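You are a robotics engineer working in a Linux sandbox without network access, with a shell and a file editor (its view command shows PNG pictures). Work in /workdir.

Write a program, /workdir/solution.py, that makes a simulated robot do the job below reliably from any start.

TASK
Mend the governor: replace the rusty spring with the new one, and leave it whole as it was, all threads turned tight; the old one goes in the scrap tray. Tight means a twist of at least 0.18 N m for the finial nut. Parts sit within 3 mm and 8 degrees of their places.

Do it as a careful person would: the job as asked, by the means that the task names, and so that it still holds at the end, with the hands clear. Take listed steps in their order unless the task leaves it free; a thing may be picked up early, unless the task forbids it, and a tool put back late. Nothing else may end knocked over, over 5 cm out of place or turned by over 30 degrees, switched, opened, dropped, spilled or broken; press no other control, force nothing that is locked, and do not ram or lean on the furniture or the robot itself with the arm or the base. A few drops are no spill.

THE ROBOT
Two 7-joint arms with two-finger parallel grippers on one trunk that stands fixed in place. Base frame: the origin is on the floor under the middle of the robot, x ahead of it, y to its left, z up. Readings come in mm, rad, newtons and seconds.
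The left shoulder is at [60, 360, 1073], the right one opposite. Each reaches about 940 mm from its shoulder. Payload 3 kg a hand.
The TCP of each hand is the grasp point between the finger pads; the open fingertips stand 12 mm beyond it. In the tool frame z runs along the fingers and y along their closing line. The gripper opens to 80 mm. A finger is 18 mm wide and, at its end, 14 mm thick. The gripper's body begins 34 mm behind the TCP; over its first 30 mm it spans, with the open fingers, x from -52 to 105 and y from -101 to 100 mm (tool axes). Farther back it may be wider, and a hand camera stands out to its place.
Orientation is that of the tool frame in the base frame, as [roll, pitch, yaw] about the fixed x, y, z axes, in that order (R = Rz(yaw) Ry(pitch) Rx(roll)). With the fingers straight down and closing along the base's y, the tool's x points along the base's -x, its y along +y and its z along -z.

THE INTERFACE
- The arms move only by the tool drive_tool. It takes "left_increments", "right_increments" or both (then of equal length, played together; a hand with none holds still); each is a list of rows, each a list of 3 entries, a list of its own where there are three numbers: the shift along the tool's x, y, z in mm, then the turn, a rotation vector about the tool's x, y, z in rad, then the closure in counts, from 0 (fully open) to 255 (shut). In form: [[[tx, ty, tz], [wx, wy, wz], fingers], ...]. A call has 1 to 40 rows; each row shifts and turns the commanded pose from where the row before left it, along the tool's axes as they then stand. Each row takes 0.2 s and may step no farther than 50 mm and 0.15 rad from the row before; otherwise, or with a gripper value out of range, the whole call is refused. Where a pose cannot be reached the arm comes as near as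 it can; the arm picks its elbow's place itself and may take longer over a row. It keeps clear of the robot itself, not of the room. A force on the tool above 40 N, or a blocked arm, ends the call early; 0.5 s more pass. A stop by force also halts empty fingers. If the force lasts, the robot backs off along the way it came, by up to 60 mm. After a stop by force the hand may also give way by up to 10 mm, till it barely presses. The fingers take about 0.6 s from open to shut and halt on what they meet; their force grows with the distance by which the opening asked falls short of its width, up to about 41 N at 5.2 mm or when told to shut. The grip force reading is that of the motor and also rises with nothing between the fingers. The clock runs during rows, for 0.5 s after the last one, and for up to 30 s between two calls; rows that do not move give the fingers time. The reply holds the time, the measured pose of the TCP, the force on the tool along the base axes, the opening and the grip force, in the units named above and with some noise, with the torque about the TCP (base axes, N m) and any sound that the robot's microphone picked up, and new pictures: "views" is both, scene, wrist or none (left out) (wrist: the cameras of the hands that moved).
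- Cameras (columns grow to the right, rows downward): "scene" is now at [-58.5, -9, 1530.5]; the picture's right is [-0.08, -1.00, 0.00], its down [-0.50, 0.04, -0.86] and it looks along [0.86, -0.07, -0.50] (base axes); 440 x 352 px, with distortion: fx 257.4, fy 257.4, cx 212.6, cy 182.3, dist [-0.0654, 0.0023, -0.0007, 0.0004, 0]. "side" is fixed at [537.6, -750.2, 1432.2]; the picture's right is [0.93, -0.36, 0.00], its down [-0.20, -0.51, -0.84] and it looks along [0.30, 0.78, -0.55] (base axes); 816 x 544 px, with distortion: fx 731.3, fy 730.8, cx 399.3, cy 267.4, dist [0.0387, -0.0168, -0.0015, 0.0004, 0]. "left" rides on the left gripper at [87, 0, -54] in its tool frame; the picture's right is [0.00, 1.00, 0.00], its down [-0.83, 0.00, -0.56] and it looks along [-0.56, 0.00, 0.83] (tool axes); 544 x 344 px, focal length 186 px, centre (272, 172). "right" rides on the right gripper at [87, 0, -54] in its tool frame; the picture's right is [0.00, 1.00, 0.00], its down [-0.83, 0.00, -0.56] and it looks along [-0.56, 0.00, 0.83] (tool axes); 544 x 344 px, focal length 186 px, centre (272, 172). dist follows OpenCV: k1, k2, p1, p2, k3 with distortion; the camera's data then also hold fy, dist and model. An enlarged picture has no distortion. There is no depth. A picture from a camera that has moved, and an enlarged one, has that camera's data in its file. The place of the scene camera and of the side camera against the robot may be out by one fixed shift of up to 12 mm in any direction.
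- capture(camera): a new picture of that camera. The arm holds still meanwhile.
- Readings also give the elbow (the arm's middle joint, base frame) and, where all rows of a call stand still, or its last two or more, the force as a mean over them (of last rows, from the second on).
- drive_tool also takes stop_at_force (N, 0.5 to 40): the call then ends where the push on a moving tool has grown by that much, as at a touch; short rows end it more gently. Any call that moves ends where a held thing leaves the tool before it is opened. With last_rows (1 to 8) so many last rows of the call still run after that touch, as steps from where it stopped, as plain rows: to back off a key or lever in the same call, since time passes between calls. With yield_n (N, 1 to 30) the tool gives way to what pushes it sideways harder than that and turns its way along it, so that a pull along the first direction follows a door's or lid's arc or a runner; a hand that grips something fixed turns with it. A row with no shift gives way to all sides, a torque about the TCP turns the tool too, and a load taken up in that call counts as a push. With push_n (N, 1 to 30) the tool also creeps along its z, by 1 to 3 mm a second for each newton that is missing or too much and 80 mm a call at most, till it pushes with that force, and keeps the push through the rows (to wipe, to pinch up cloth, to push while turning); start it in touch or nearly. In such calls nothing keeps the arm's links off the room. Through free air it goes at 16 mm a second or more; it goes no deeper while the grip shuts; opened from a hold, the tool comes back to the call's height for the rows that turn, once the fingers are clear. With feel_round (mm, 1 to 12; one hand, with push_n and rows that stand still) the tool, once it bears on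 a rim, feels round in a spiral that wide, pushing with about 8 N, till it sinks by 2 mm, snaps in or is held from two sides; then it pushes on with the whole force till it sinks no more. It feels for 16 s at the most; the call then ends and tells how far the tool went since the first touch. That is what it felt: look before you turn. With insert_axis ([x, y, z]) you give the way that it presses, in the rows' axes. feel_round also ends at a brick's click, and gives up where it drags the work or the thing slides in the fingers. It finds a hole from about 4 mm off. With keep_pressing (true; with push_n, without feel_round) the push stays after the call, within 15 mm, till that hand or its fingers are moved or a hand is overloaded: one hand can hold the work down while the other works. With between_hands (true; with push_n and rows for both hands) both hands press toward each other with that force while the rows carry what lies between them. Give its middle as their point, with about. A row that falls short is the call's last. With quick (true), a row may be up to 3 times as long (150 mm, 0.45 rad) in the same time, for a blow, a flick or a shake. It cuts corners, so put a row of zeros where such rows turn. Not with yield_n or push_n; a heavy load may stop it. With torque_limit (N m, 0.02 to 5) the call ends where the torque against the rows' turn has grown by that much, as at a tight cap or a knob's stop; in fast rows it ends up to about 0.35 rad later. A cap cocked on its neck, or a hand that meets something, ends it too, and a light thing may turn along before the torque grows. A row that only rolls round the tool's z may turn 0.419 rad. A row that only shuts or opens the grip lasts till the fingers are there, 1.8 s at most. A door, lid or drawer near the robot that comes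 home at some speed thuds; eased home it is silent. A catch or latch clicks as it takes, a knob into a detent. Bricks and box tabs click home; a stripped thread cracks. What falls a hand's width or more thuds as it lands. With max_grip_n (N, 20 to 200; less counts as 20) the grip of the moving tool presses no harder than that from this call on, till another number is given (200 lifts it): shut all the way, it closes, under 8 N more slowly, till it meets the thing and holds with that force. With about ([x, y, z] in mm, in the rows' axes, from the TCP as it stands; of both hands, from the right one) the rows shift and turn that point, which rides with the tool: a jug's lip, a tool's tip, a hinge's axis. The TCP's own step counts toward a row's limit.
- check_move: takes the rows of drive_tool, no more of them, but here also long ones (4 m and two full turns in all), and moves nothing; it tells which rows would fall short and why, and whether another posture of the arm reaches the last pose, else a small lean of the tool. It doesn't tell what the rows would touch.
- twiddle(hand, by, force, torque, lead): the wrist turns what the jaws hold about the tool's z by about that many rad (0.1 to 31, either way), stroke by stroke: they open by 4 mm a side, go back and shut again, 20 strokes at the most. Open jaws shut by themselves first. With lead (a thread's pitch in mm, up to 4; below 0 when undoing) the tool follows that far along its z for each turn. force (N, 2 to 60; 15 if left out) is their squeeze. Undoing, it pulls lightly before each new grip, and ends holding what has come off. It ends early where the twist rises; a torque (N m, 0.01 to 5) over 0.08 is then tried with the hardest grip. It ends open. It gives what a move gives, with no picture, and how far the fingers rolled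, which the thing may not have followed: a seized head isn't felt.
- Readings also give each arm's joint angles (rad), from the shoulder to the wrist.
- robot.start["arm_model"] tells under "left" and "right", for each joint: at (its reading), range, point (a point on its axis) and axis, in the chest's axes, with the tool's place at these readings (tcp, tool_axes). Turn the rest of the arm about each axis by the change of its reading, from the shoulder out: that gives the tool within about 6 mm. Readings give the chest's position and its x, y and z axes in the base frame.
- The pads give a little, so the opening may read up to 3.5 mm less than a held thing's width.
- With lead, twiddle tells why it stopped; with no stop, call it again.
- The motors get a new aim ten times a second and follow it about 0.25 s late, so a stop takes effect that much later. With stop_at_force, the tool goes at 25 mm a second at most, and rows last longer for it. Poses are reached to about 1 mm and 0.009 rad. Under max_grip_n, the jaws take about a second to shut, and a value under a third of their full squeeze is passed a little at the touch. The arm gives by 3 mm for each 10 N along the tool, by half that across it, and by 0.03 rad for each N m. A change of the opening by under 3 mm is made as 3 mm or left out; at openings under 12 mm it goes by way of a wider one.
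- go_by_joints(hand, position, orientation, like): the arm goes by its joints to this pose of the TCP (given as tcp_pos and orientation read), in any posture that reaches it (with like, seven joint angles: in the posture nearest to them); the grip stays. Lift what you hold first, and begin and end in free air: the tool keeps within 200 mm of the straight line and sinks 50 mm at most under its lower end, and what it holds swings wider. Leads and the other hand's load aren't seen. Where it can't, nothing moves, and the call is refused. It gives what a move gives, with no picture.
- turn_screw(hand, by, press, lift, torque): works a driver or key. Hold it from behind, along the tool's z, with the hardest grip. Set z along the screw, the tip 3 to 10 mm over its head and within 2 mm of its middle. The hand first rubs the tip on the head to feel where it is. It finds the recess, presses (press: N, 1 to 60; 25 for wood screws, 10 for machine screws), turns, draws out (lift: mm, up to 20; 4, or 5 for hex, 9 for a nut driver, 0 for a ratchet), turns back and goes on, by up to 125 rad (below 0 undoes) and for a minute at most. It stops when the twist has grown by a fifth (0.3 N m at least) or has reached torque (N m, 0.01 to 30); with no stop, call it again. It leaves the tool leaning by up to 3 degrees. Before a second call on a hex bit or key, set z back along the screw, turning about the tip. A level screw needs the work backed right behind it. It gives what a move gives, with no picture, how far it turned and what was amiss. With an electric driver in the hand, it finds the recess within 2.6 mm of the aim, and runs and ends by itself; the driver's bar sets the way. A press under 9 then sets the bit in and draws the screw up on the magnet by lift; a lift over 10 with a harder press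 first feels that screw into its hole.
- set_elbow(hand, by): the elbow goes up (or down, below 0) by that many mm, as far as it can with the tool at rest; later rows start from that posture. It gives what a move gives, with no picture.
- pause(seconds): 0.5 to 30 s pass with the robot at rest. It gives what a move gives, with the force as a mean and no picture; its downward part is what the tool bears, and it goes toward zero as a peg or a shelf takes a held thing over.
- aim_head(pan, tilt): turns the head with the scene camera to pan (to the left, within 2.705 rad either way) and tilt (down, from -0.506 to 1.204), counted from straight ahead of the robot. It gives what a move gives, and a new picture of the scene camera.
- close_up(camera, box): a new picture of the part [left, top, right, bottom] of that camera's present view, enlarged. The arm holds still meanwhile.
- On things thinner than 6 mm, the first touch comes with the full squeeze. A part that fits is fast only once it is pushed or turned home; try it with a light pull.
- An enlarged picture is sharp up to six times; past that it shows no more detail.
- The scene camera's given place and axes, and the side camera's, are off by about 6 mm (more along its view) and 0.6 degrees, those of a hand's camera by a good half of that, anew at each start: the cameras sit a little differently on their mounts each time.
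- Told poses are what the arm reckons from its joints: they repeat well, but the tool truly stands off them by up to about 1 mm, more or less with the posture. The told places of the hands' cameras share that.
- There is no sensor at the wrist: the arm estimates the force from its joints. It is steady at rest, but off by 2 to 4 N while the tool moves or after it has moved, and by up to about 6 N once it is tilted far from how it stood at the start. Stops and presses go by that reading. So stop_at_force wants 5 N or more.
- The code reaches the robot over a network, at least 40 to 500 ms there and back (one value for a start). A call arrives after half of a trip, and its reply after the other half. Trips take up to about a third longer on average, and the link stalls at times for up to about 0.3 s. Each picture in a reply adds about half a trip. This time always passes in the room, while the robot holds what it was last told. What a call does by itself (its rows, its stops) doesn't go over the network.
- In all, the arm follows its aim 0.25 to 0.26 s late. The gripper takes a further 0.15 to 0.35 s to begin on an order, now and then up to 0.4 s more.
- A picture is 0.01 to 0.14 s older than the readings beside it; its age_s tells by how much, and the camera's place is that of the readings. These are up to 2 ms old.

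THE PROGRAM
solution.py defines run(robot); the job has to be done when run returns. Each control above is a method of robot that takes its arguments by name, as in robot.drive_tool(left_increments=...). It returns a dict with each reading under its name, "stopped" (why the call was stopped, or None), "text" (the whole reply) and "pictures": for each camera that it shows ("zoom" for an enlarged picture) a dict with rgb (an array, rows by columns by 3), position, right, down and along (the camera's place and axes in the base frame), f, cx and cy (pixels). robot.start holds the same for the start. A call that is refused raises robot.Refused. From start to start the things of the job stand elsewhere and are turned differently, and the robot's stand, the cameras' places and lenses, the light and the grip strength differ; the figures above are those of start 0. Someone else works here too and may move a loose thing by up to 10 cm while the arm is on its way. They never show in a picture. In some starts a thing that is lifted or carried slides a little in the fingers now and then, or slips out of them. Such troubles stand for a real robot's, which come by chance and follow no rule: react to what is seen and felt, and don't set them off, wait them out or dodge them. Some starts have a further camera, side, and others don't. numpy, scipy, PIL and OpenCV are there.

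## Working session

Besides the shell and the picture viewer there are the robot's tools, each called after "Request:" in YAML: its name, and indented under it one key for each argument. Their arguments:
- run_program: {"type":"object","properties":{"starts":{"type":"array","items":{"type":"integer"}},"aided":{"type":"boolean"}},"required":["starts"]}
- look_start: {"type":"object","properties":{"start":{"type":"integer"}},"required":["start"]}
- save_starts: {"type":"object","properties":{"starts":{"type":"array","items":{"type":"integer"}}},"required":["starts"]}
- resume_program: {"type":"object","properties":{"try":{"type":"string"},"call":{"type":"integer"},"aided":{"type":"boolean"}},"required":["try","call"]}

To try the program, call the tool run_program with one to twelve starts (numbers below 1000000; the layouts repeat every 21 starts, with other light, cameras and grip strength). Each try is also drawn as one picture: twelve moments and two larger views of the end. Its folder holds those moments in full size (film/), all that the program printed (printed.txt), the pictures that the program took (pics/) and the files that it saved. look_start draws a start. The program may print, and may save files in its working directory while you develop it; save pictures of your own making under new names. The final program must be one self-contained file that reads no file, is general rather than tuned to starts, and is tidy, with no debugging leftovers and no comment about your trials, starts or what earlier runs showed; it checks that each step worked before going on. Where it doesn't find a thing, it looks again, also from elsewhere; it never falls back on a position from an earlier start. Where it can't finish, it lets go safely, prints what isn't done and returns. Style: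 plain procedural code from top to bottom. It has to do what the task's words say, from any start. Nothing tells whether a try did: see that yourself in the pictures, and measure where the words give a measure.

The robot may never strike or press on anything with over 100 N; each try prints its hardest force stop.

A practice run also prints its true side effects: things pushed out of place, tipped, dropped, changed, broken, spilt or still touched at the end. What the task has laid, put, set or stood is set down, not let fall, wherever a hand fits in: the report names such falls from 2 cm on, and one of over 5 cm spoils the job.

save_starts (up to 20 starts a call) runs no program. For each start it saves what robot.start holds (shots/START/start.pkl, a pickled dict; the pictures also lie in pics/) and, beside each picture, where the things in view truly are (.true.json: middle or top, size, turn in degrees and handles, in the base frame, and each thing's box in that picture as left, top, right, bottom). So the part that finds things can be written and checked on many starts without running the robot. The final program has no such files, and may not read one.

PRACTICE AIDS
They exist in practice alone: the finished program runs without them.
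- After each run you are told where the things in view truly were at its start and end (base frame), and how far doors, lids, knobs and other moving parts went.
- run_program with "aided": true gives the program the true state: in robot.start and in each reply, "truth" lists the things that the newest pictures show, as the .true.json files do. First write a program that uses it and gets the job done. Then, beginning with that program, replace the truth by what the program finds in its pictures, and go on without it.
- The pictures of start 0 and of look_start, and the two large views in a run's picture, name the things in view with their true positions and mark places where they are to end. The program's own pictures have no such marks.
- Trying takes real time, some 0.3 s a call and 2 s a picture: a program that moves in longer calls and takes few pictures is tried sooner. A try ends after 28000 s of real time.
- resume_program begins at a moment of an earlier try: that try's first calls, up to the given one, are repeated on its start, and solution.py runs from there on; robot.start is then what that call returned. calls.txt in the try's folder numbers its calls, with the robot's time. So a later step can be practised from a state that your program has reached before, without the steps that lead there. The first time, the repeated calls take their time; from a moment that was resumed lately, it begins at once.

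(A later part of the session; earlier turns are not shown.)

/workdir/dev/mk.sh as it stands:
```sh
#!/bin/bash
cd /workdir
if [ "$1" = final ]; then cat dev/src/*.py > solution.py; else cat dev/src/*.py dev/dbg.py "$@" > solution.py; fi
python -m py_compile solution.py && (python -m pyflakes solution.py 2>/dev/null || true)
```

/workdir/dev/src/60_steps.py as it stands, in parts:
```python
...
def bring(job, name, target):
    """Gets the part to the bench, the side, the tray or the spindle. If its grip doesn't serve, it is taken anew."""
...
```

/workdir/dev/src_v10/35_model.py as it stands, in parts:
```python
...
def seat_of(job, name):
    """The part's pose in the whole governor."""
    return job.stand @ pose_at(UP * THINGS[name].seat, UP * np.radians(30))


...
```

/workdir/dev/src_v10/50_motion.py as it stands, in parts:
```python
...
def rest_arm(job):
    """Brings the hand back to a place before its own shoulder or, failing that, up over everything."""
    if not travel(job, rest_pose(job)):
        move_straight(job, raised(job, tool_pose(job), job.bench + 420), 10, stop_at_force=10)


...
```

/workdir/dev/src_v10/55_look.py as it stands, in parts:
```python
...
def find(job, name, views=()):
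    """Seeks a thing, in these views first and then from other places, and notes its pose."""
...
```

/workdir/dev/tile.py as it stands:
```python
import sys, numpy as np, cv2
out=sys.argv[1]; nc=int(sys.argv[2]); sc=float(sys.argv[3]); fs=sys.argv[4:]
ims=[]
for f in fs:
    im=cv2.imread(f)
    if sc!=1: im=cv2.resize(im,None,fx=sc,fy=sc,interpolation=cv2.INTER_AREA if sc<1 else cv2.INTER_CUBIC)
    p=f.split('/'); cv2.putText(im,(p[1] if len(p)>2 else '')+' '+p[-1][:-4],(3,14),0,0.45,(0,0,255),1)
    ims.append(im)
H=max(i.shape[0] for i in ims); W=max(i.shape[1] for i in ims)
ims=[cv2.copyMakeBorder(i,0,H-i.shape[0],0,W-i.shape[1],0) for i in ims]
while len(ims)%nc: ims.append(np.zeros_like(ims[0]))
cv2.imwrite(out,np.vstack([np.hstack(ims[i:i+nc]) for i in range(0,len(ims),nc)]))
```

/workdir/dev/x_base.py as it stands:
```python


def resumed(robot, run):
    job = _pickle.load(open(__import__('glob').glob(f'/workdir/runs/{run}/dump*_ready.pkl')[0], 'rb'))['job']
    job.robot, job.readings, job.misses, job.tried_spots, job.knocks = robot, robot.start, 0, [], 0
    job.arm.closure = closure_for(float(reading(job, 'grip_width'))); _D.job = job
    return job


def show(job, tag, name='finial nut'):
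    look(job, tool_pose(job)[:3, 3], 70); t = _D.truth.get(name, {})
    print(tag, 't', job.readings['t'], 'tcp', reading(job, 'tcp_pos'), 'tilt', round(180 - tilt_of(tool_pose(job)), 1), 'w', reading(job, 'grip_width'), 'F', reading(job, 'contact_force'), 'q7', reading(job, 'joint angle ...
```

Request:
run_program:
  starts: [1029]

```text
start 1029: the program ran to its end; ended at 1004 s after 300 calls; force stops 0; side effects: none; picture: runs/097_start1029/film.png
truly, at the start (base frame, mm): spring middle [866.0, -129.0, 751.0], turned -88.0 degrees; governor sleeve middle [800.0, -155.0, 850.0], turned -90.0 degrees; three-ball governor head middle [805.0, -155.0, 886.0], turned -90.0 degrees; finial nut middle [800.0, -155.0, 925.0], turned -90.0 degrees; rusty spring middle [800.0, -155.0, 826.0], turned -90.0 degrees; scrap tray top [735.0, -5.0, 744.0], turned -90.0 degrees; pressure gauge middle [650.0, 114.0, 749.0], turned -82.0 degrees; brown card box right front ear middle [680.0, 202.0, 741.0], turned to -0.0 degrees (shut 90.0, open 0.0); steam whistle middle [741.0, 113.0, 749.0], turned -100.0 degrees
truly, at the end (base frame, mm): spring middle [800.0, -155.0, 826.0], turned -140.0 degrees; governor sleeve middle [800.0, -156.0, 850.0], turned -140.0 degrees; three-ball governor head middle [805.0, -155.0, 886.0], turned -91.0 degrees; finial nut middle [800.0, -155.0, 925.0], turned 21.0 degrees; rusty spring middle [730.0, -13.0, 758.0], turned -5.0 degrees; scrap tray top [735.0, -5.0, 744.0], turned -90.0 degrees
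truly, parts that move: brown card box right front ear turns from 90 (shut) to 0 (open) degrees: -0 at the start, -0 to -0 on the way, -0 at the end; brown card box right side turns from 90 (shut) to 0 (open) degrees: 0 at the start, 0 to 0 on the way, 0 at the end; brown card box right back ear turns from 90 (shut) to 0 (open) degrees: 0 at the start, 0 to 0 on the way, 0 at the end; brown card box front wall turns from 90 (shut) to 0 (open) degrees: -0 at the start, -0 to -0 on the way, -0 at the end; brown card box right lid wing turns from 90 (shut) to 0 (open) degrees: 0 at the start, 0 to 0 on the way, 0 at the end; brown card box wall top turns from 90 (shut) to 0 (open) degrees: -0 at the start, -0 to -0 on the way, -0 at the end
The governor is mended.
```

```bash
cd /workdir && grep -v "twiddle" runs/097_start1029/log.txt | cut -c1-190 | tail -62; cp solution.py /tmp/sol_dbg.py; cp dev/final_v10.py solution.py
```

```text
 602.3 #188      carry
 613.2 #192          fit22 new spring found 0.97 mid [ 800.6 -155.6  950.3] tilt 0.3 moved [ 0.5 -0.2  0.3] 
 615.2 #193        = carry goal [ 800.5 -155.   812.6] tcp [ 794.2 -153.1  956.3] tilt 80 head -20 q [ 1.21  1.05 -1.12  1.67 -1.65  0.29 -0.4 ] w 21.0 g 35.0 cpu 0.4
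 615.2 #193      lower
 620.2 #194          > drive_tool {'stop_at_force': 6} tcp [ 794.  -153.2  904.1] w 21.0 F [-1.7  2.2 -2.2] | stopped in row 20 (right hand): touch; the commanded pose now lies on the row's 
 621.8 #195          > drive_tool {'stop_at_force': 6} tcp [ 794.1 -153.   903.8] w 21.0 F [-1.4  1.9 -2.5] | stopped in row 3 (right hand): touch; the commanded pose now lies on the row's l
 621.8 #195        = lower 71.8 cpu 0.0
 633.0 #196        > drive_tool {'push_n': 8, 'feel_round': 4} tcp [ 793.3 -153.   831.8] w 21.0 F [-1.   2.7 -0.8] | the right tool went since the first touch: [-0.8, -0.1, -0.1] stopped in
 633.0 #196      lower
 634.7 #197          > drive_tool {'stop_at_force': 6} tcp [ 793.3 -153.   831.8] w 21.0 F [-0.6  2.1 -1.2] | stopped in row 2 (right hand): touch; the commanded pose now lies on the row's l
 634.7 #197        = lower -0.2 cpu 0.0
 638.0 #200        fit23 new spring found 0.91 mid [ 800.3 -154.9  824.9] tilt 0.0 moved [-0.2  0.1 -1.1] 
 638.0 #200  bring sleeve spindle
 638.0 #200    pick sleeve
 643.0 #202        > set_elbow {'hand': 'right', 'by': 80.10787206089935} tcp [ 751.8 -137.3  839.2] w 39.9 F [-0.3  0.3 -1. ] |  [ 289.1 -182.1 1224.1]
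 649.7 #207        fit24 sleeve found 1.00 mid [ 638.5 -232.6  750.6] tilt 0.1 moved [-0.3  0.1 -0. ] 
 658.4 #211      = pick held sleeve tcp [ 638.1 -232.2  790.8] tilt 48 head -10 q [ 0.52  0.6  -0.29  2.07 -2.44  0.34 -0.24] w 25.2 g 34.9 cpu 0.6
 658.4 #211    put_on_spindle sleeve
 658.4 #211      carry
 665.2 #215          fit25 sleeve found 0.74 mid [ 800.1 -155.   946.9] tilt 0.9 moved [-0.2  0.4 -0.2] 
 667.5 #216        = carry goal [ 800.5 -155.   840.6] tcp [ 800.6 -154.5  956.6] tilt 49 head -60 q [ 0.66  0.85 -0.34  1.27 -0.69  1.09 -1.31] w 25.2 g 35.1 cpu 0.3
 667.5 #216      lower
 670.9 #217          > drive_tool {'stop_at_force': 6} tcp [ 800.4 -154.5  929.7] w 25.2 F [-2.2  0.6  1.8] | stopped in row 11 (right hand): touch; the commanded pose now lies on the row's 
 672.5 #218          > drive_tool {'stop_at_force': 6} tcp [ 800.3 -154.6  929.5] w 25.2 F [-2.3  1.   0.4] | stopped in row 3 (right hand): touch; the commanded pose now lies on the row's l
 672.5 #218        = lower 69.2 cpu 0.0
 681.4 #219        > drive_tool {'push_n': 8, 'feel_round': 4} tcp [ 799.4 -155.3  860.4] w 25.2 F [-1.2  1.3 -0.3] | the right tool went since the first touch: [-0.9, -0.5, -0.1] stopped in
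 681.4 #219      lower
 683.1 #220          > drive_tool {'stop_at_force': 6} tcp [ 799.4 -155.3  860.4] w 25.2 F [-1.5  0.8  0.2] | stopped in row 2 (right hand): touch; the commanded pose now lies on the row's l
 683.1 #220        = lower 0.1 cpu 0.0
 686.3 #223        fit26 sleeve found 0.83 mid [ 800.2 -154.5  851.4] tilt 0.0 moved [-0.3  0.5  0.7] 
 686.3 #223  bring head spindle
 686.3 #223    pick head
 692.6 #228        fit27 head found 0.95 mid [ 676.  -137.2  766.9] tilt 0.2 moved [0.  0.3 0. ] 
 701.2 #232      = pick held head tcp [ 676.  -136.9  822.7] tilt 0 head -61 q [ 0.22  0.66  0.13  1.8  -0.12  0.69 -1.67] w 23.4 g 34.7 cpu 0.3
 701.2 #232    put_on_spindle head
 701.2 #232      carry
 707.0 #236          fit28 head found 0.97 mid [ 799.8 -155.6  963.3] tilt 0.3 moved [ 0.1 -0.2 -0.2] 
 709.0 #237        = carry goal [ 800.5 -155.   860.6] tcp [ 800.3 -153.5  988.9] tilt 0 head -60 q [ 0.21  0.84  0.12  1.02 -0.09  1.29 -1.79] w 23.4 g 34.5 cpu 0.4
 709.0 #237      lower
 715.5 #238          > drive_tool {'stop_at_force': 6} tcp [ 799.6 -153.9  913.6] w 23.1 F [-0.9  0.4 -0.7] | stopped in row 27 (right hand): touch; the commanded pose now lies on the row's 
 715.5 #238        = lower 0.4 cpu 0.0
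 719.4 #241        fit29 head found 0.94 mid [ 800.6 -154.6  887.2] tilt 0.0 moved [0.  0.4 0.1] 
 719.4 #241  bring nut spindle
 719.4 #241    pick nut
 727.9 #246        fit30 nut found 1.00 mid [ 711.8 -232.2  753.7] tilt 0.3 moved [ 0.8  0.1 -0. ] 
 737.0 #250      = pick held nut tcp [ 712.5 -231.6  785.1] tilt 1 head -11 q [-0.    0.77  0.21  1.73 -0.25  0.66 -2.61] w 25.9 g 35.2 cpu 0.9
 737.0 #250    put_on_spindle nut
 737.0 #250      carry
 742.7 #254          fit31 nut found 1.00 mid [ 800.6 -155.9  949.3] tilt 0.2 moved [-0.2  0.  -0.2] 
 744.6 #255        = carry goal [ 800.5 -155.   912.6] tcp [ 801.1 -154.7  951.8] tilt 0 head 0 q [ 0.09  0.88  0.3   1.07 -0.25  1.22 -2.77] w 25.9 g 34.6 cpu 0.2
 744.6 #255      lower
 747.4 #256          > drive_tool {'stop_at_force': 6} tcp [ 800.7 -155.   934.7] w 25.9 F [ 0.  -0.5  1. ] | stopped in row 8 (right hand): touch; the commanded pose now lies on the row's l
 747.4 #256        = lower 0.5 cpu 0.0
 747.4 #256      tighten
 943.9 #270        = tighten True cpu 0.2
 947.4 #273        fit32 nut found 0.93 mid [ 800.6 -154.8  924.9] tilt 0.0 moved [ 0.1  0.2 -1.1] 
 965.6 #280    fit33 tray found 0.99 mid [735.5  -4.4 752.1] tilt 0.0 moved [0.1 0.1 0. ] 
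 965.6 #280  find rusty spring
 995.1 #298      fit34 rusty spring found 1.00 mid [731.  -12.3 759.1] tilt 0.0 moved [-0.5 -4.3  2.9] 
 995.1 #298      fit35 rusty spring found 0.44 mid [730.9 -12.4 754.1] tilt 0.0 moved [-0.2 -0.1  0. ] 
 995.1 #298      fit36 rusty spring found 1.00 mid [731.1 -12.3 759. ] tilt 0.9 moved [ 0.  0. -0.] 
 995.1 #298  bring rusty spring tray
```

```bash
cd /workdir && cat > dev/x_crowd.py <<'EOF'


def run(robot):
    job = resumed(robot, '097_start1029')
    job.places = {"tray": job.places["tray"], "new spring": seat_of(job, "new spring")}
    job.lost_over_spindle = False
    for name in ("head", "nut"):
        find(job, name)
    print({k: v[:3, 3] for k, v in job.places.items()})
    for name in ("sleeve", "head", "nut"):
        bring(job, name, "spindle")
    print("done")
    rest_arm(job)
EOF
dev/mk.sh dev/x_base.py dev/x_crowd.py
```

```text
(no output)
```

Request:
resume_program:
  try: "096_start1029"
  call: 263

```text
start 1029: the program ran to its end; ended at 1574 s after 288 calls; force stops 0; side effects: none; picture: runs/098_start1029/film.png
truly, at the start (base frame, mm): spring middle [866.0, -129.0, 751.0], turned -88.0 degrees; governor sleeve middle [800.0, -155.0, 850.0], turned -90.0 degrees; three-ball governor head middle [805.0, -155.0, 886.0], turned -90.0 degrees; finial nut middle [800.0, -155.0, 925.0], turned -90.0 degrees; rusty spring middle [800.0, -155.0, 826.0], turned -90.0 degrees; scrap tray top [735.0, -5.0, 744.0], turned -90.0 degrees; pressure gauge middle [650.0, 114.0, 749.0], turned -82.0 degrees; brown card box right front ear middle [680.0, 202.0, 741.0], turned to -0.0 degrees (shut 90.0, open 0.0); steam whistle middle [741.0, 113.0, 749.0], turned -100.0 degrees
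truly, at the end (base frame, mm): spring middle [800.0, -155.0, 826.0], turned 157.0 degrees; governor sleeve middle [800.0, -155.0, 850.0], turned -147.0 degrees; three-ball governor head middle [805.0, -155.0, 886.0], turned -91.0 degrees; finial nut middle [800.0, -155.0, 925.0], turned -105.0 degrees; rusty spring middle [735.0, -10.0, 758.0], turned 1.0 degrees; scrap tray top [735.0, -5.0, 744.0], turned -90.0 degrees
truly, parts that move: brown card box right front ear turns from 90 (shut) to 0 (open) degrees: -0 at the start, -0 to -0 on the way, -0 at the end; brown card box right side turns from 90 (shut) to 0 (open) degrees: 0 at the start, 0 to 0 on the way, 0 at the end; brown card box right back ear turns from 90 (shut) to 0 (open) degrees: 0 at the start, 0 to 0 on the way, 0 at the end; brown card box front wall turns from 90 (shut) to 0 (open) degrees: -0 at the start, -0 to -0 on the way, -0 at the end; brown card box right lid wing turns from 90 (shut) to 0 (open) degrees: 0 at the start, 0 to 0 on the way, 0 at the end
{'tray': array([736.2,  -4.7, 740.6]), 'new spring': array([ 800.5, -155. ,  812.6]), 'head': array([ 661.7, -148.9,  740.6]), 'nut': array([ 711.1, -233.6,  740.6])}
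The head is not in the fingers.
The nut is not in the fingers.
done
```

```bash
cd /workdir && cp dev/final_v10.py solution.py; grep -v "twiddle\|> drive_tool\|lower" runs/098_start1029/log.txt | cut -c1-150 | head -110
```

```text
 843.5 #  0  find head
 872.1 # 18      fit1 head found 0.27 mid [ 696.2 -254.   766.1] tilt 111.0 moved [-10.8  10.5   3. ] 
 872.1 # 18      fit2 head found 0.29 mid [ 697.9 -251.9  761.2] tilt 111.0 moved [1.8 2.2 0. ] 
 872.1 # 18      fit3 head found 0.44 mid [ 713.1 -236.   782.9] tilt 68.4 moved [16.9 18.  16.8] 
 883.1 # 24      fit4 head found 0.97 mid [ 661.8 -149.   766.9] tilt 0.0 moved [-0.3  1.1 -1.7] 
 883.1 # 24      fit5 head found 0.97 mid [ 661.7 -148.9  766.6] tilt 0.0 moved [-0.1  0.   0. ] 
 883.1 # 24      fit6 head found 0.98 mid [ 661.8 -149.   766.9] tilt 0.2 moved [ 0. -0.  0.] 
 883.1 # 24  find nut
 916.1 # 42      fit7 nut found 1.00 mid [ 711.1 -233.6  752.9] tilt 0.0 moved [ 0.6 -0.6 -2.7] 
 916.1 # 42      fit8 nut found 1.00 mid [ 711.1 -233.6  753.6] tilt 0.0 moved [ 0. -0.  0.] 
 916.1 # 42      fit9 nut found 1.00 mid [ 711.1 -233.7  752.9] tilt 0.3 moved [-0. -0.  0.] 
 916.1 # 42  bring sleeve spindle
 916.1 # 42    find sleeve
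 948.6 # 60        fit10 sleeve found 0.49 mid [735.8  -9.8 759.4] tilt 0.0 moved [-1.7 -1.8  6.8] 
 948.6 # 60        fit11 sleeve found 0.22 mid [738.5 -11.7 750.6] tilt 0.0 moved [ 2.7 -1.9  0. ] 
 948.6 # 60        fit12 sleeve found 0.51 mid [735.7  -9.7 759.7] tilt 4.5 moved [-0.1  0.   0.2] 
 954.6 # 64        > set_elbow {'hand': 'right', 'by': 14.39207498995961} tcp [ 671.8 -121.9  844.1] w 39.9 F [-0.3 -1.3  1.2] |  [ 311.1 -316.  1277.
 961.3 # 67        fit13 sleeve found 0.88 mid [ 671.2 -123.7  750. ] tilt 0.0 moved [-0.3 -1.7 -2.6] 
 961.3 # 67        fit14 sleeve found 0.89 mid [ 671.1 -123.6  750.6] tilt 0.0 moved [-0.1  0.1  0. ] 
 961.3 # 67        fit15 sleeve found 0.88 mid [ 671.2 -123.7  750. ] tilt 0.8 moved [-0. -0.  0.] 
 961.3 # 67    pick sleeve
 961.3 # 67      nudge sleeve
 961.3 # 67        bring head side
 961.3 # 67          pick head
 997.1 # 72              fit16 head found 0.93 mid [ 662.  -149.1  766.7] tilt 0.0 moved [ 0.3 -0.2  0. ] 
1006.0 # 76            = pick held head tcp [ 661.1 -148.6  822.9] tilt 0 head -173 q [ 0.46  0.62 -0.12  1.87  0.12  0.65  0.15] w 23.8 g 34.9 cpu 0.
1006.0 # 76          set_down
1006.0 # 76            carry
1010.0 # 79                travel failed to [ 614.6 -221.   823.7] dump 1 tcp [ 621.6 -210.8  841. ] tilt 0 head -170 q [ 0.39  0.45 -0.13  2.11  0.11
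1011.9 # 80              = carry None tcp [ 621.6 -211.   840.9] tilt 0 head -170 q [ 0.39  0.45 -0.13  2.1   0.11  0.59  0.02] w 39.9 g 0.0 cpu 0.5
1011.9 # 80          find head
1041.7 # 98              fit17 head found 0.97 mid [ 638.6 -184.8  767.2] tilt 0.0 moved [ 1.1  1.2 -1.4] 
1041.7 # 98              fit18 head found 0.98 mid [ 638.6 -184.6  766.6] tilt 0.0 moved [0.  0.2 0. ] 
1041.7 # 98              fit19 head found 0.97 mid [ 638.6 -184.8  767.2] tilt 0.2 moved [0. 0. 0.] 
1041.7 # 98      = pick held None tcp [ 665.1 -178.9  845.7] tilt 0 head -120 q [ 0.44  0.56 -0.15  1.9   0.13  0.68 -0.84] w 39.9 g 0.1 cpu 278.1
1041.7 # 98    find sleeve
1077.3 #116        fit20 sleeve found 0.50 mid [736.   -9.7 759.6] tilt 0.0 moved [-1.5 -1.7  7. ] 
1077.3 #116        fit21 sleeve found 0.26 mid [737.7 -13.3 750.6] tilt 0.0 moved [ 1.7 -3.6  0. ] 
1077.3 #116        fit22 sleeve found 0.52 mid [735.8  -9.7 759.8] tilt 4.8 moved [-0.2  0.   0.2] 
1086.5 #122        fit23 sleeve found 0.97 mid [ 671.4 -123.2  750. ] tilt 0.0 moved [-0.1 -1.2 -2.6] 
1086.5 #122        fit24 sleeve found 0.97 mid [ 671.4 -123.3  750.6] tilt 0.0 moved [ 0.1 -0.1  0. ] 
1086.5 #122        fit25 sleeve found 0.97 mid [ 671.3 -123.2  750. ] tilt 1.7 moved [-0.1 -0.  -0. ] 
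1086.5 #122    pick sleeve
1100.2 #127        fit26 sleeve found 0.97 mid [ 671.4 -123.2  750.6] tilt 0.0 moved [-0.   0.1 -0.1] 
1108.8 #131      = pick held sleeve tcp [ 670.2 -123.6  788.4] tilt 0 head -147 q [ 0.41  0.73 -0.04  1.78  0.05  0.64 -0.24] w 25.2 g 35.0 cpu 3.9
1108.8 #131    set_down
1108.8 #131      carry
1115.8 #136          fit27 sleeve found 0.96 mid [614.9 -88.7 779.5] tilt 1.6 moved [-0.1 -0.2 -1.5] 
1117.8 #137        = carry goal [614.5 -89.  740.6] tcp [614.1 -90.3 790.3] tilt 2 head -130 q [ 0.42  0.63  0.03  1.97 -0.02  0.52 -0.42] w 24.8 g 34
1124.8 #141        fit28 sleeve found 0.97 mid [614.4 -89.4 750.4] tilt 0.1 moved [ 0.1  0.2 -0.1] 
1124.8 #141    pick sleeve
1136.0 #147        fit29 sleeve found 1.00 mid [613.9 -88.8 750.7] tilt 0.1 moved [-0.5  0.5 -0. ] 
1144.8 #151      = pick held sleeve tcp [614.2 -88.9 790.2] tilt 48 head -30 q [ 0.89  0.68 -0.35  2.   -1.38  0.55 -0.72] w 25.2 g 35.3 cpu 0.6
1144.8 #151    put_on_spindle sleeve
1144.8 #151      carry
1150.5 #155          fit30 sleeve found 0.98 mid [ 800.7 -154.1  945.4] tilt 0.8 moved [ 0.5 -0.9 -0.6] 
1152.4 #156        = carry goal [ 800.5 -155.   840.6] tcp [ 801.2 -155.2  956.8] tilt 49 head -60 q [ 0.62  0.84 -0.27  1.26 -0.74  1.11 -1.3 ] w 25.
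1181.2 #166        fit31 sleeve found 0.84 mid [ 801.  -153.8  851. ] tilt 0.0 moved [0.5 1.2 1.3] 
1181.2 #166  bring head spindle
1181.2 #166    pick head
1187.8 #171        fit32 head found 0.95 mid [ 638.6 -184.5  766.7] tilt 0.0 moved [-0.   0.1  0. ] 
1196.7 #175      = pick held head tcp [ 638.5 -184.4  823.3] tilt 0 head -52 q [ 0.1   0.55  0.19  2.   -0.18  0.6  -1.83] w 23.1 g 35.7 cpu 0.2
1196.7 #175    put_on_spindle head
1196.7 #175      carry
1202.3 #179          fit33 head found 0.84 mid [ 800.8 -154.2  962.8] tilt 0.3 moved [-0.1  0.1 -0.3] 
1204.4 #180        = carry goal [ 800.5 -155.   860.6] tcp [ 801.2 -156.   989.3] tilt 0 head -60 q [ 0.16  0.84  0.19  1.03 -0.15  1.29 -1.76] w 23.1
1214.6 #184        fit34 head found 0.94 mid [ 800.8 -154.9  887. ] tilt 0.0 moved [0.3 0.2 0.2] 
1214.6 #184  bring nut spindle
1214.6 #184    pick nut
1222.9 #189        fit35 nut found 1.00 mid [ 711.2 -233.6  753.6] tilt 0.0 moved [ 0.1 -0.  -0.1] 
1231.9 #193      = pick held nut tcp [ 711.4 -233.8  784.6] tilt 0 head -109 q [ 0.14  0.76  0.05  1.74 -0.07  0.65 -1.  ] w 25.9 g 34.8 cpu 0.7
1231.9 #193    put_on_spindle nut
1231.9 #193      carry
1234.8 #195          travel failed to [ 800.5 -155.   950.5] dump 2 tcp [ 711.  -233.6  871.3] tilt 0 head -109 q [ 0.13  0.59  0.07  1.77 -0.06  0.79
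1236.5 #196        = carry None tcp [ 711.1 -233.4  871.1] tilt 0 head -109 q [ 0.13  0.59  0.07  1.76 -0.06  0.79 -1.01] w 39.9 g 0.0 cpu 0.1
1236.5 #196    find nut
1271.6 #216        fit36 nut found 1.00 mid [ 692.8 -225.6  753.6] tilt 90.0 moved [ 6.3 -1.6 -2. ] 
1271.6 #216        fit37 nut found 1.00 mid [ 692.8 -225.6  753.9] tilt 90.0 moved [ 0. -0.  0.] 
1271.6 #216        fit38 nut found 1.00 mid [ 692.8 -225.6  753.6] tilt 90.2 moved [ 0. -0.  0.] 
1271.6 #216    pick nut
1278.1 #221        fit39 nut found 1.00 mid [ 692.7 -225.3  753.9] tilt 90.0 moved [-0.1  0.3 -0. ] 
1286.9 #225      = pick held nut tcp [ 687.2 -223.8  788.7] tilt 10 head -21 q [-0.23  0.83  0.48  1.69 -0.35  0.87 -2.38] w 25.9 g 34.5 cpu 0.4
1286.9 #225    set_down
1286.9 #225      carry
1289.3 #226          > set_elbow {'hand': 'right', 'by': 14.547085190814187} tcp [ 687.2 -222.7  788.6] w 25.9 F [-2.1 -2.4 -0.3] |  [ 339.1 -354.  12
1297.0 #231          fit40 nut found 0.68 mid [ 626.2 -209.3  789.4] tilt 44.1 moved [-0.1  0.2 -0.2] 
1299.0 #232        = carry goal [ 623.4 -200.5  749.9] tcp [ 623.9 -202.7  788.9] tilt 36 head -70 q [ 0.58  0.64 -0.2   1.98 -0.79  0.76 -0.85] w 25.
1305.7 #235    find nut
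1339.1 #254        fit41 nut found 1.00 mid [ 624.7 -191.3  753.1] tilt 0.0 moved [-1.8 -0.3 -2.6] 
1339.1 #254        fit42 nut found 1.00 mid [ 624.7 -191.3  753.6] tilt 0.0 moved [-0.  0.  0.] 
1339.1 #254        fit43 nut found 1.00 mid [ 624.8 -191.5  753. ] tilt 1.4 moved [ 0.1 -0.2 -0. ] 
1339.1 #254    pick nut
1345.5 #259        fit44 nut found 1.00 mid [ 625.  -191.5  753.6] tilt 0.0 moved [ 0.3 -0.2 -0.1] 
1354.7 #263      = pick held nut tcp [ 625.4 -191.3  784.1] tilt 0 head -86 q [ 0.14  0.6   0.14  2.05 -0.17  0.5  -1.23] w 25.9 g 34.9 cpu 0.6
1354.7 #263    put_on_spindle nut
1354.7 #263      carry
1360.9 #267          fit45 nut found 0.70 mid [ 801.3 -154.8  949.2] tilt 0.2 moved [-0.  -0.2 -0.5] 
1362.9 #268        = carry goal [ 800.5 -155.   912.6] tcp [ 800.5 -154.4  951.8] tilt 0 head -90 q [ 0.19  0.86  0.13  1.08 -0.11  1.21 -1.25] w 25.5
1365.6 #269      tighten
1562.3 #283        = tighten True cpu 0.2
1565.9 #286        fit46 nut found 0.92 mid [ 800.4 -154.7  924.9] tilt 0.0 moved [-0.1  0.3 -0.8] 
```

```bash
cd /workdir && dev/mk.sh final && cp solution.py dev/final_v11.py && rm -rf dev/src_v11 && cp -r dev/src dev/src_v11 && diff dev/final_v10.py solution.py | grep -c '^[<>]'; awk 'length>120' solution.py | wc -l; grep -n "open(\|pickle\|truth\|imwrite\|\.save\|_D\b" solution.py; ls runs shots 2>/dev/null | grep -E "(^|start)20[0-9][0-9]$"
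```

```text
21
0
```

Request:
run_program:
  starts: [2008,2009,2010,2011,2012,2013,2014,2015,2016,2017,2018,2019]

```text
start 2008: the program ran to its end; ended at 820 s after 286 calls; force stops 0; side effects: none; picture: runs/099_start2008/film.png
truly, at the start (base frame, mm): spring middle [383.0, -10.0, 754.0], turned -165.0 degrees; governor sleeve middle [445.0, -100.0, 850.0], turned -180.0 degrees; three-ball governor head middle [445.0, -105.0, 886.0], turned -180.0 degrees; finial nut middle [445.0, -100.0, 925.0], turned -180.0 degrees; rusty spring middle [445.0, -100.0, 826.0], turned -180.0 degrees; scrap tray top [595.0, -35.0, 744.0], turned -180.0 degrees; leaflet middle [445.0, -393.0, 873.0], turned -174.0 degrees
truly, at the end (base frame, mm): spring middle [445.0, -100.0, 826.0], turned 154.0 degrees; governor sleeve middle [445.0, -99.0, 850.0], turned -13.0 degrees; three-ball governor head middle [445.0, -105.0, 886.0], turned 179.0 degrees; finial nut middle [445.0, -100.0, 925.0], turned -65.0 degrees; rusty spring middle [587.0, -33.0, 758.0], turned -64.0 degrees; scrap tray top [595.0, -35.0, 744.0], turned -180.0 degrees; leaflet middle [445.0, -393.0, 873.0], turned -174.0 degrees
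truly, parts that move: brown card box right side turns from 90 (shut) to 0 (open) degrees: 0 at the start, 0 to 0 on the way, 0 at the end; brown card box right back ear turns from 90 (shut) to 0 (open) degrees: 0 at the start, 0 to 0 on the way, 0 at the end; brown card box right front ear turns from 90 (shut) to 0 (open) degrees: -0 at the start, -0 to -0 on the way, -0 at the end; brown card box right lid wing turns from 90 (shut) to 0 (open) degrees: 0 at the start, 0 to 0 on the way, 0 at the end; brown card box wall top turns from 90 (shut) to 0 (open) degrees: -0 at the start, -0 to -0 on the way, -0 at the end
The head is not in the fingers.
The governor is mended.

start 2009: the program ran to its end; ended at 763 s after 268 calls; force stops 0; side effects: none; picture: runs/099_start2009/film.png
truly, at the start (base frame, mm): spring middle [679.0, -54.0, 751.0], turned 86.0 degrees; governor sleeve middle [750.0, -105.0, 850.0], turned -90.0 degrees; three-ball governor head middle [755.0, -105.0, 886.0], turned -90.0 degrees; finial nut middle [750.0, -105.0, 925.0], turned -90.0 degrees; rusty spring middle [750.0, -105.0, 826.0], turned -90.0 degrees; scrap tray top [685.0, 45.0, 744.0], turned -90.0 degrees; pressure gauge middle [600.0, 164.0, 749.0], turned -82.0 degrees
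truly, at the end (base frame, mm): spring middle [750.0, -106.0, 826.0], turned 117.0 degrees; governor sleeve middle [750.0, -105.0, 850.0], turned -137.0 degrees; three-ball governor head middle [755.0, -105.0, 886.0], turned -90.0 degrees; finial nut middle [750.0, -105.0, 925.0], turned 21.0 degrees; rusty spring middle [685.0, 38.0, 758.0], turned 0.0 degrees; scrap tray top [685.0, 45.0, 744.0], turned -90.0 degrees
truly, parts that move: brown card box right side turns from 90 (shut) to 0 (open) degrees: 0 at the start, 0 to 0 on the way, 0 at the end; brown card box right back ear turns from 90 (shut) to 0 (open) degrees: 0 at the start, 0 to 0 on the way, 0 at the end; brown card box right front ear turns from 90 (shut) to 0 (open) degrees: -0 at the start, -0 to -0 on the way, -0 at the end; brown card box right lid wing turns from 90 (shut) to 0 (open) degrees: 0 at the start, 0 to 0 on the way, 0 at the end; brown card box inner wall turns from 90 (shut) to 0 (open) degrees: 0 at the start, 0 to 0 on the way, 0 at the end; brown card box front wall turns from 90 (shut) to 0 (open) degrees: -0 at the start, -0 to -0 on the way, -0 at the end
The governor is mended.

start 2010: the program ran to its end; ended at 849 s after 277 calls; force stops 0; side effects: none; picture: runs/099_start2010/film.png
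truly, at the start (base frame, mm): spring middle [420.0, -35.0, 762.0], turned 45.0 degrees; governor sleeve middle [545.0, -100.0, 850.0], turned -180.0 degrees; three-ball governor head middle [545.0, -105.0, 886.0], turned -180.0 degrees; finial nut middle [545.0, -100.0, 925.0], turned -180.0 degrees; rusty spring middle [545.0, -100.0, 826.0], turned -180.0 degrees; scrap tray top [695.0, -35.0, 744.0], turned -180.0 degrees; leaflet middle [548.0, -386.0, 873.0], turned -178.0 degrees; scrap tray middle [695.0, -35.0, 752.0], turned -180.0 degrees; peg board middle [433.0, -41.0, 750.0], turned 158.0 degrees; pressure gauge middle [814.0, 50.0, 749.0], turned -172.0 degrees
truly, at the end (base frame, mm): spring middle [545.0, -101.0, 826.0], turned 93.0 degrees; governor sleeve middle [544.0, -100.0, 850.0], turned -10.0 degrees; three-ball governor head middle [545.0, -105.0, 886.0], turned -180.0 degrees; finial nut middle [545.0, -100.0, 925.0], turned -42.0 degrees; rusty spring middle [689.0, -33.0, 758.0], turned 100.0 degrees; scrap tray top [695.0, -35.0, 744.0], turned 180.0 degrees
truly, parts that move: brown card box right side turns from 90 (shut) to 0 (open) degrees: 0 at the start, 0 to 0 on the way, 0 at the end; brown card box right back ear turns from 90 (shut) to 0 (open) degrees: 0 at the start, 0 to 0 on the way, 0 at the end; brown card box right front ear turns from 90 (shut) to 0 (open) degrees: -0 at the start, -0 to -0 on the way, -0 at the end; brown card box right lid wing turns from 90 (shut) to 0 (open) degrees: 0 at the start, 0 to 0 on the way, 0 at the end
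The governor is mended.

start 2011: the program ran to its end; ended at 911 s after 285 calls; force stops 0; side effects: none; picture: runs/099_start2011/film.png
truly, at the start (base frame, mm): spring middle [638.0, -60.0, 751.0], turned -48.0 degrees; governor sleeve middle [750.0, 95.0, 850.0], turned -90.0 degrees; three-ball governor head middle [755.0, 95.0, 886.0], turned -90.0 degrees; finial nut middle [750.0, 95.0, 925.0], turned -90.0 degrees; rusty spring middle [750.0, 95.0, 826.0], turned -90.0 degrees; scrap tray top [620.0, 95.0, 744.0], turned -7.0 degrees
truly, at the end (base frame, mm): spring middle [751.0, 95.0, 826.0], turned 67.0 degrees; governor sleeve middle [750.0, 95.0, 850.0], turned -27.0 degrees; three-ball governor head middle [756.0, 95.0, 886.0], turned -89.0 degrees; finial nut middle [750.0, 95.0, 925.0], turned -113.0 degrees; rusty spring middle [613.0, 97.0, 758.0], turned -89.0 degrees; scrap tray top [620.0, 95.0, 744.0], turned -7.0 degrees
truly, parts that move: brown card box right side turns from 90 (shut) to 0 (open) degrees: 0 at the start, 0 to 0 on the way, 0 at the end; brown card box right front ear turns from 90 (shut) to 0 (open) degrees: -0 at the start, -0 to -0 on the way, -0 at the end; brown card box right back ear turns from 90 (shut) to 0 (open) degrees: 0 at the start, 0 to 0 on the way, 0 at the end; brown card box front wall turns from 90 (shut) to 0 (open) degrees: -0 at the start, -0 to -0 on the way, -0 at the end; brown card box right lid wing turns from 90 (shut) to 0 (open) degrees: 0 at the start, 0 to 0 on the way, 0 at the end
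The governor is mended.

start 2012: the program ran to its end; ended at 933 s after 289 calls; force stops 0; side effects: none; picture: runs/099_start2012/film.png
truly, at the start (base frame, mm): spring middle [649.0, -130.0, 754.0], turned 32.0 degrees; governor sleeve middle [545.0, -100.0, 850.0], turned -180.0 degrees; three-ball governor head middle [545.0, -105.0, 886.0], turned -180.0 degrees; finial nut middle [545.0, -100.0, 925.0], turned -180.0 degrees; rusty spring middle [545.0, -100.0, 826.0], turned -180.0 degrees; scrap tray top [577.0, 4.0, 744.0], turned -99.0 degrees; leaflet middle [556.0, -356.0, 873.0], turned 178.0 degrees; scrap tray middle [577.0, 4.0, 752.0], turned -99.0 degrees; pressure gauge middle [814.0, 50.0, 749.0], turned -172.0 degrees
truly, at the end (base frame, mm): spring middle [545.0, -100.0, 826.0], turned 39.0 degrees; governor sleeve middle [545.0, -100.0, 850.0], turned -56.0 degrees; three-ball governor head middle [541.0, -97.0, 886.0], turned 60.0 degrees; finial nut middle [545.0, -100.0, 925.0], turned -160.0 degrees; rusty spring middle [576.0, 10.0, 758.0], turned -89.0 degrees; scrap tray top [577.0, 4.0, 744.0], turned -98.0 degrees
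truly, parts that move: brown card box right side turns from 90 (shut) to 0 (open) degrees: 0 at the start, 0 to 0 on the way, 0 at the end; brown card box right back ear turns from 90 (shut) to 0 (open) degrees: 0 at the start, 0 to 0 on the way, 0 at the end; brown card box right front ear turns from 90 (shut) to 0 (open) degrees: -0 at the start, -0 to -0 on the way, -0 at the end; brown card box right lid wing turns from 90 (shut) to 0 (open) degrees: 0 at the start, 0 to 0 on the way, 0 at the end
The governor is mended.

start 2013: the program ran to its end; ended at 781 s after 276 calls; force stops 0; side effects: none; picture: runs/099_start2013/film.png
truly, at the start (base frame, mm): spring middle [738.0, 29.0, 762.0], turned 31.0 degrees; governor sleeve middle [750.0, -5.0, 850.0], turned -90.0 degrees; three-ball governor head middle [755.0, -5.0, 886.0], turned -90.0 degrees; finial nut middle [750.0, -5.0, 925.0], turned -90.0 degrees; rusty spring middle [750.0, -5.0, 826.0], turned -90.0 degrees; scrap tray top [615.0, -8.0, 744.0], turned -165.0 degrees; pressure gauge middle [600.0, 264.0, 749.0], turned -82.0 degrees; peg board middle [715.0, -160.0, 750.0], turned -90.0 degrees; brown card box right front ear middle [630.0, 352.0, 741.0], turned to -0.0 degrees (shut 90.0, open 0.0)
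truly, at the end (base frame, mm): spring middle [750.0, -5.0, 826.0], turned 80.0 degrees; governor sleeve middle [750.0, -5.0, 850.0], turned -140.0 degrees; three-ball governor head middle [755.0, -6.0, 886.0], turned -91.0 degrees; finial nut middle [750.0, -5.0, 925.0], turned 22.0 degrees; rusty spring middle [609.0, -6.0, 758.0], turned -39.0 degrees; scrap tray top [615.0, -8.0, 744.0], turned -165.0 degrees
truly, parts that move: brown card box right front ear turns from 90 (shut) to 0 (open) degrees: -0 at the start, -0 to -0 on the way, -0 at the end; brown card box right side turns from 90 (shut) to 0 (open) degrees: 0 at the start, 0 to 0 on the way, 0 at the end; brown card box right back ear turns from 90 (shut) to 0 (open) degrees: 0 at the start, 0 to 0 on the way, 0 at the end; brown card box front wall turns from 90 (shut) to 0 (open) degrees: -0 at the start, -0 to -0 on the way, -0 at the end; brown card box wall top turns from 90 (shut) to 0 (open) degrees: -0 at the start, -0 to -0 on the way, -0 at the end; brown card box inner wall turns from 90 (shut) to 0 (open) degrees: 0 at the start, 0 to 0 on the way, 0 at the end
The governor is mended.

start 2014: the program ran to its end; ended at 839 s after 264 calls; force stops 0; side effects: none; picture: runs/099_start2014/film.png
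truly, at the start (base frame, mm): spring middle [562.0, -50.0, 754.0], turned 109.0 degrees; governor sleeve middle [750.0, -5.0, 850.0], turned -90.0 degrees; three-ball governor head middle [755.0, -5.0, 886.0], turned -90.0 degrees; finial nut middle [750.0, -5.0, 925.0], turned -90.0 degrees; rusty spring middle [750.0, -5.0, 826.0], turned -90.0 degrees; scrap tray top [685.0, 145.0, 744.0], turned -90.0 degrees; peg board middle [715.0, -160.0, 750.0], turned -90.0 degrees
truly, at the end (base frame, mm): spring middle [750.0, -6.0, 826.0], turned 131.0 degrees; governor sleeve middle [750.0, -5.0, 850.0], turned -140.0 degrees; three-ball governor head middle [756.0, -6.0, 886.0], turned -91.0 degrees; finial nut middle [750.0, -5.0, 925.0], turned -2.0 degrees; rusty spring middle [683.0, 136.0, 758.0], turned 48.0 degrees; scrap tray top [685.0, 145.0, 744.0], turned -90.0 degrees
truly, parts that move: brown card box right side turns from 90 (shut) to 0 (open) degrees: 0 at the start, 0 to 0 on the way, 0 at the end; brown card box right back ear turns from 90 (shut) to 0 (open) degrees: 0 at the start, 0 to 0 on the way, 0 at the end; brown card box right front ear turns from 90 (shut) to 0 (open) degrees: -0 at the start, -0 to -0 on the way, -0 at the end; brown card box front wall turns from 90 (shut) to 0 (open) degrees: -0 at the start, -0 to -0 on the way, -0 at the end; brown card box inner wall turns from 90 (shut) to 0 (open) degrees: 0 at the start, 0 to 0 on the way, 0 at the end; brown card box right lid wing turns from 90 (shut) to 0 (open) degrees: 0 at the start, 0 to 0 on the way, 0 at the end
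The governor is mended.

start 2015: the program ran to its end; ended at 855 s after 295 calls; force stops 0; side effects: none; picture: runs/099_start2015/film.png
truly, at the start (base frame, mm): spring middle [659.0, 32.0, 762.0], turned 94.0 degrees; governor sleeve middle [750.0, 195.0, 850.0], turned -90.0 degrees; three-ball governor head middle [755.0, 195.0, 886.0], turned -90.0 degrees; finial nut middle [750.0, 195.0, 925.0], turned -90.0 degrees; rusty spring middle [750.0, 195.0, 826.0], turned -90.0 degrees; scrap tray top [639.0, 172.0, 744.0], turned 98.0 degrees; peg board middle [693.0, 50.0, 750.0], turned -89.0 degrees
truly, at the end (base frame, mm): spring middle [750.0, 195.0, 826.0], turned 73.0 degrees; governor sleeve middle [750.0, 195.0, 850.0], turned -90.0 degrees; three-ball governor head middle [756.0, 195.0, 886.0], turned -90.0 degrees; finial nut middle [750.0, 195.0, 925.0], turned -102.0 degrees; rusty spring middle [634.0, 166.0, 758.0], turned 79.0 degrees; scrap tray top [639.0, 172.0, 744.0], turned 98.0 degrees
truly, parts that move: brown card box right side turns from 90 (shut) to 0 (open) degrees: 0 at the start, 0 to 0 on the way, 0 at the end; brown card box right front ear turns from 90 (shut) to 0 (open) degrees: -0 at the start, -0 to -0 on the way, -0 at the end; brown card box right back ear turns from 90 (shut) to 0 (open) degrees: 0 at the start, 0 to 0 on the way, 0 at the end; brown card box right lid wing turns from 90 (shut) to 0 (open) degrees: 0 at the start, 0 to 0 on the way, 0 at the end; brown card box inner wall turns from 90 (shut) to 0 (open) degrees: 0 at the start, 0 to 0 on the way, 0 at the end; brown card box wall top turns from 90 (shut) to 0 (open) degrees: -0 at the start, -0 to -0 on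 the way, -0 at the end; brown card box front wall turns from 90 (shut) to 0 (open) degrees: -0 at the start, -0 to -0 on the way, -0 at the end
The governor is mended.

start 2016: the program ran to its end; ended at 859 s after 297 calls; force stops 0; side effects: none; picture: runs/099_start2016/film.png
truly, at the start (base frame, mm): spring middle [866.0, -128.0, 751.0], turned -88.0 degrees; governor sleeve middle [800.0, -155.0, 850.0], turned -90.0 degrees; three-ball governor head middle [805.0, -155.0, 886.0], turned -90.0 degrees; finial nut middle [800.0, -155.0, 925.0], turned -90.0 degrees; rusty spring middle [800.0, -155.0, 826.0], turned -90.0 degrees; scrap tray top [735.0, -5.0, 744.0], turned -90.0 degrees
truly, at the end (base frame, mm): spring middle [800.0, -155.0, 826.0], turned -139.0 degrees; governor sleeve middle [800.0, -155.0, 850.0], turned -139.0 degrees; three-ball governor head middle [806.0, -155.0, 886.0], turned -90.0 degrees; finial nut middle [800.0, -155.0, 925.0], turned -107.0 degrees; rusty spring middle [734.0, -12.0, 758.0], turned 0.0 degrees; scrap tray top [735.0, -5.0, 744.0], turned -90.0 degrees
truly, parts that move: brown card box right side turns from 90 (shut) to 0 (open) degrees: 0 at the start, 0 to 0 on the way, 0 at the end; brown card box right back ear turns from 90 (shut) to 0 (open) degrees: 0 at the start, 0 to 0 on the way, 0 at the end; brown card box right front ear turns from 90 (shut) to 0 (open) degrees: -0 at the start, -0 to -0 on the way, -0 at the end; brown card box front wall turns from 90 (shut) to 0 (open) degrees: -0 at the start, -0 to -0 on the way, -0 at the end; brown card box right lid wing turns from 90 (shut) to 0 (open) degrees: 0 at the start, 0 to 0 on the way, 0 at the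 end
The governor is mended.

start 2017: the program ran to its end; ended at 831 s after 284 calls; force stops 0; side effects: none; picture: runs/099_start2017/film.png
truly, at the start (base frame, mm): spring middle [498.0, 7.0, 754.0], turned -159.0 degrees; governor sleeve middle [495.0, -100.0, 850.0], turned -180.0 degrees; three-ball governor head middle [495.0, -105.0, 886.0], turned -180.0 degrees; finial nut middle [495.0, -100.0, 925.0], turned -180.0 degrees; rusty spring middle [495.0, -100.0, 826.0], turned -180.0 degrees; scrap tray top [645.0, -35.0, 744.0], turned -180.0 degrees; leaflet middle [489.0, -432.0, 873.0], turned -178.0 degrees; pressure gauge middle [764.0, 50.0, 749.0], turned -172.0 degrees; scrap tray middle [645.0, -35.0, 752.0], turned -180.0 degrees
truly, at the end (base frame, mm): spring middle [495.0, -100.0, 826.0], turned 173.0 degrees; governor sleeve middle [495.0, -100.0, 850.0], turned 119.0 degrees; three-ball governor head middle [495.0, -105.0, 886.0], turned 180.0 degrees; finial nut middle [495.0, -100.0, 925.0], turned 108.0 degrees; rusty spring middle [637.0, -36.0, 758.0], turned 149.0 degrees; scrap tray top [645.0, -35.0, 744.0], turned -180.0 degrees
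truly, parts that move: brown card box right side turns from 90 (shut) to 0 (open) degrees: 0 at the start, 0 to 0 on the way, 0 at the end; brown card box right back ear turns from 90 (shut) to 0 (open) degrees: 0 at the start, 0 to 0 on the way, 0 at the end; brown card box right front ear turns from 90 (shut) to 0 (open) degrees: -0 at the start, -0 to -0 on the way, -0 at the end; brown card box right lid wing turns from 90 (shut) to 0 (open) degrees: 0 at the start, 0 to 0 on the way, 0 at the end
The nut is not in the fingers.
The governor is mended.

start 2018: the program ran to its end; ended at 970 s after 331 calls; force stops 0; side effects: none; picture: runs/099_start2018/film.png
truly, at the start (base frame, mm): spring middle [413.0, -196.0, 754.0], turned 47.0 degrees; governor sleeve middle [495.0, -150.0, 850.0], turned -180.0 degrees; three-ball governor head middle [495.0, -155.0, 886.0], turned -180.0 degrees; finial nut middle [495.0, -150.0, 925.0], turned -180.0 degrees; rusty spring middle [495.0, -150.0, 826.0], turned -180.0 degrees; scrap tray top [645.0, -85.0, 744.0], turned -180.0 degrees; leaflet middle [502.0, -423.0, 873.0], turned -177.0 degrees
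truly, at the end (base frame, mm): spring middle [495.0, -150.0, 826.0], turned -44.0 degrees; governor sleeve middle [495.0, -150.0, 850.0], turned 90.0 degrees; three-ball governor head middle [495.0, -156.0, 886.0], turned 179.0 degrees; finial nut middle [495.0, -150.0, 925.0], turned -117.0 degrees; rusty spring middle [639.0, -83.0, 758.0], turned -90.0 degrees; scrap tray top [645.0, -85.0, 744.0], turned 180.0 degrees
truly, parts that move: brown card box right side turns from 90 (shut) to 0 (open) degrees: 0 at the start, 0 to 0 on the way, 0 at the end; brown card box right back ear turns from 90 (shut) to 0 (open) degrees: 0 at the start, 0 to 0 on the way, 0 at the end; brown card box right front ear turns from 90 (shut) to 0 (open) degrees: -0 at the start, -0 to -0 on the way, -0 at the end; brown card box right lid wing turns from 90 (shut) to 0 (open) degrees: 0 at the start, 0 to 0 on the way, 0 at the end; brown card box inner wall turns from 90 (shut) to 0 (open) degrees: 0 at the start, 0 to 0 on the way, 0 at the end; brown card box wall top turns from 90 (shut) to 0 (open) degrees: -0 at the start, -0 to -0 on the way, -0 at the end
The head is not in the fingers.
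The governor is mended.

start 2019: the program ran to its end; ended at 906 s after 357 calls; force stops 0; side effects: none; picture: runs/099_start2019/film.png
truly, at the start (base frame, mm): spring middle [606.0, -161.0, 751.0], turned 32.0 degrees; governor sleeve middle [545.0, -100.0, 850.0], turned -180.0 degrees; three-ball governor head middle [545.0, -105.0, 886.0], turned -180.0 degrees; finial nut middle [545.0, -100.0, 925.0], turned -180.0 degrees; rusty spring middle [545.0, -100.0, 826.0], turned -180.0 degrees; scrap tray top [551.0, 23.0, 744.0], turned 48.0 degrees; leaflet middle [551.0, -426.0, 873.0], turned -177.0 degrees; scrap tray middle [551.0, 23.0, 752.0], turned 48.0 degrees
truly, at the end (base frame, mm): spring middle [545.0, -100.0, 826.0], turned 56.0 degrees; governor sleeve middle [545.0, -100.0, 850.0], turned 132.0 degrees; three-ball governor head middle [545.0, -105.0, 886.0], turned 177.0 degrees; finial nut middle [545.0, -100.0, 925.0], turned -132.0 degrees; rusty spring middle [558.0, 30.0, 758.0], turned 141.0 degrees; scrap tray top [551.0, 23.0, 744.0], turned 48.0 degrees
truly, parts that move: brown card box right side turns from 90 (shut) to 0 (open) degrees: 0 at the start, 0 to 0 on the way, 0 at the end; brown card box right back ear turns from 90 (shut) to 0 (open) degrees: 0 at the start, 0 to 0 on the way, 0 at the end; brown card box right front ear turns from 90 (shut) to 0 (open) degrees: -0 at the start, -0 to -0 on the way, -0 at the end; brown card box right lid wing turns from 90 (shut) to 0 (open) degrees: 0 at the start, 0 to 0 on the way, 0 at the end; brown card box front wall turns from 90 (shut) to 0 (open) degrees: -0 at the start, -0 to -0 on the way, -0 at the end; brown card box inner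 wall turns from 90 (shut) to 0 (open) degrees: 0 at the start, 0 to 0 on the way, 0 at the end
The governor is mended.
```

```bash
cd /workdir && cmp solution.py dev/final_v11.py && for d in runs/099_start20*; do cmp solution.py $d/solution.py || echo differs $d; done; echo checked; grep -c . solution.py; grep -n "open(\|pickle\|truth\|imwrite\|\.save" solution.py; for d in runs/099_start20*; do echo "$d: $(tr '\n' ' ' < $d/printed.txt)"; done; python dev/tile.py /tmp/ends.png 4 0.55 $(for d in runs/099_start20*; do ls $d/pics/*_zoom.png | tail -5 | head -1; done)
```

```text
checked
1325
runs/099_start2008: The head is not in the fingers. The governor is mended. 
runs/099_start2009: The governor is mended. 
runs/099_start2010: The governor is mended. 
runs/099_start2011: The governor is mended. 
runs/099_start2012: The governor is mended. 
runs/099_start2013: The governor is mended. 
runs/099_start2014: The governor is mended. 
runs/099_start2015: The governor is mended. 
runs/099_start2016: The governor is mended. 
runs/099_start2017: The nut is not in the fingers. The governor is mended. 
runs/099_start2018: The head is not in the fingers. The governor is mended. 
runs/099_start2019: The governor is mended. 
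```

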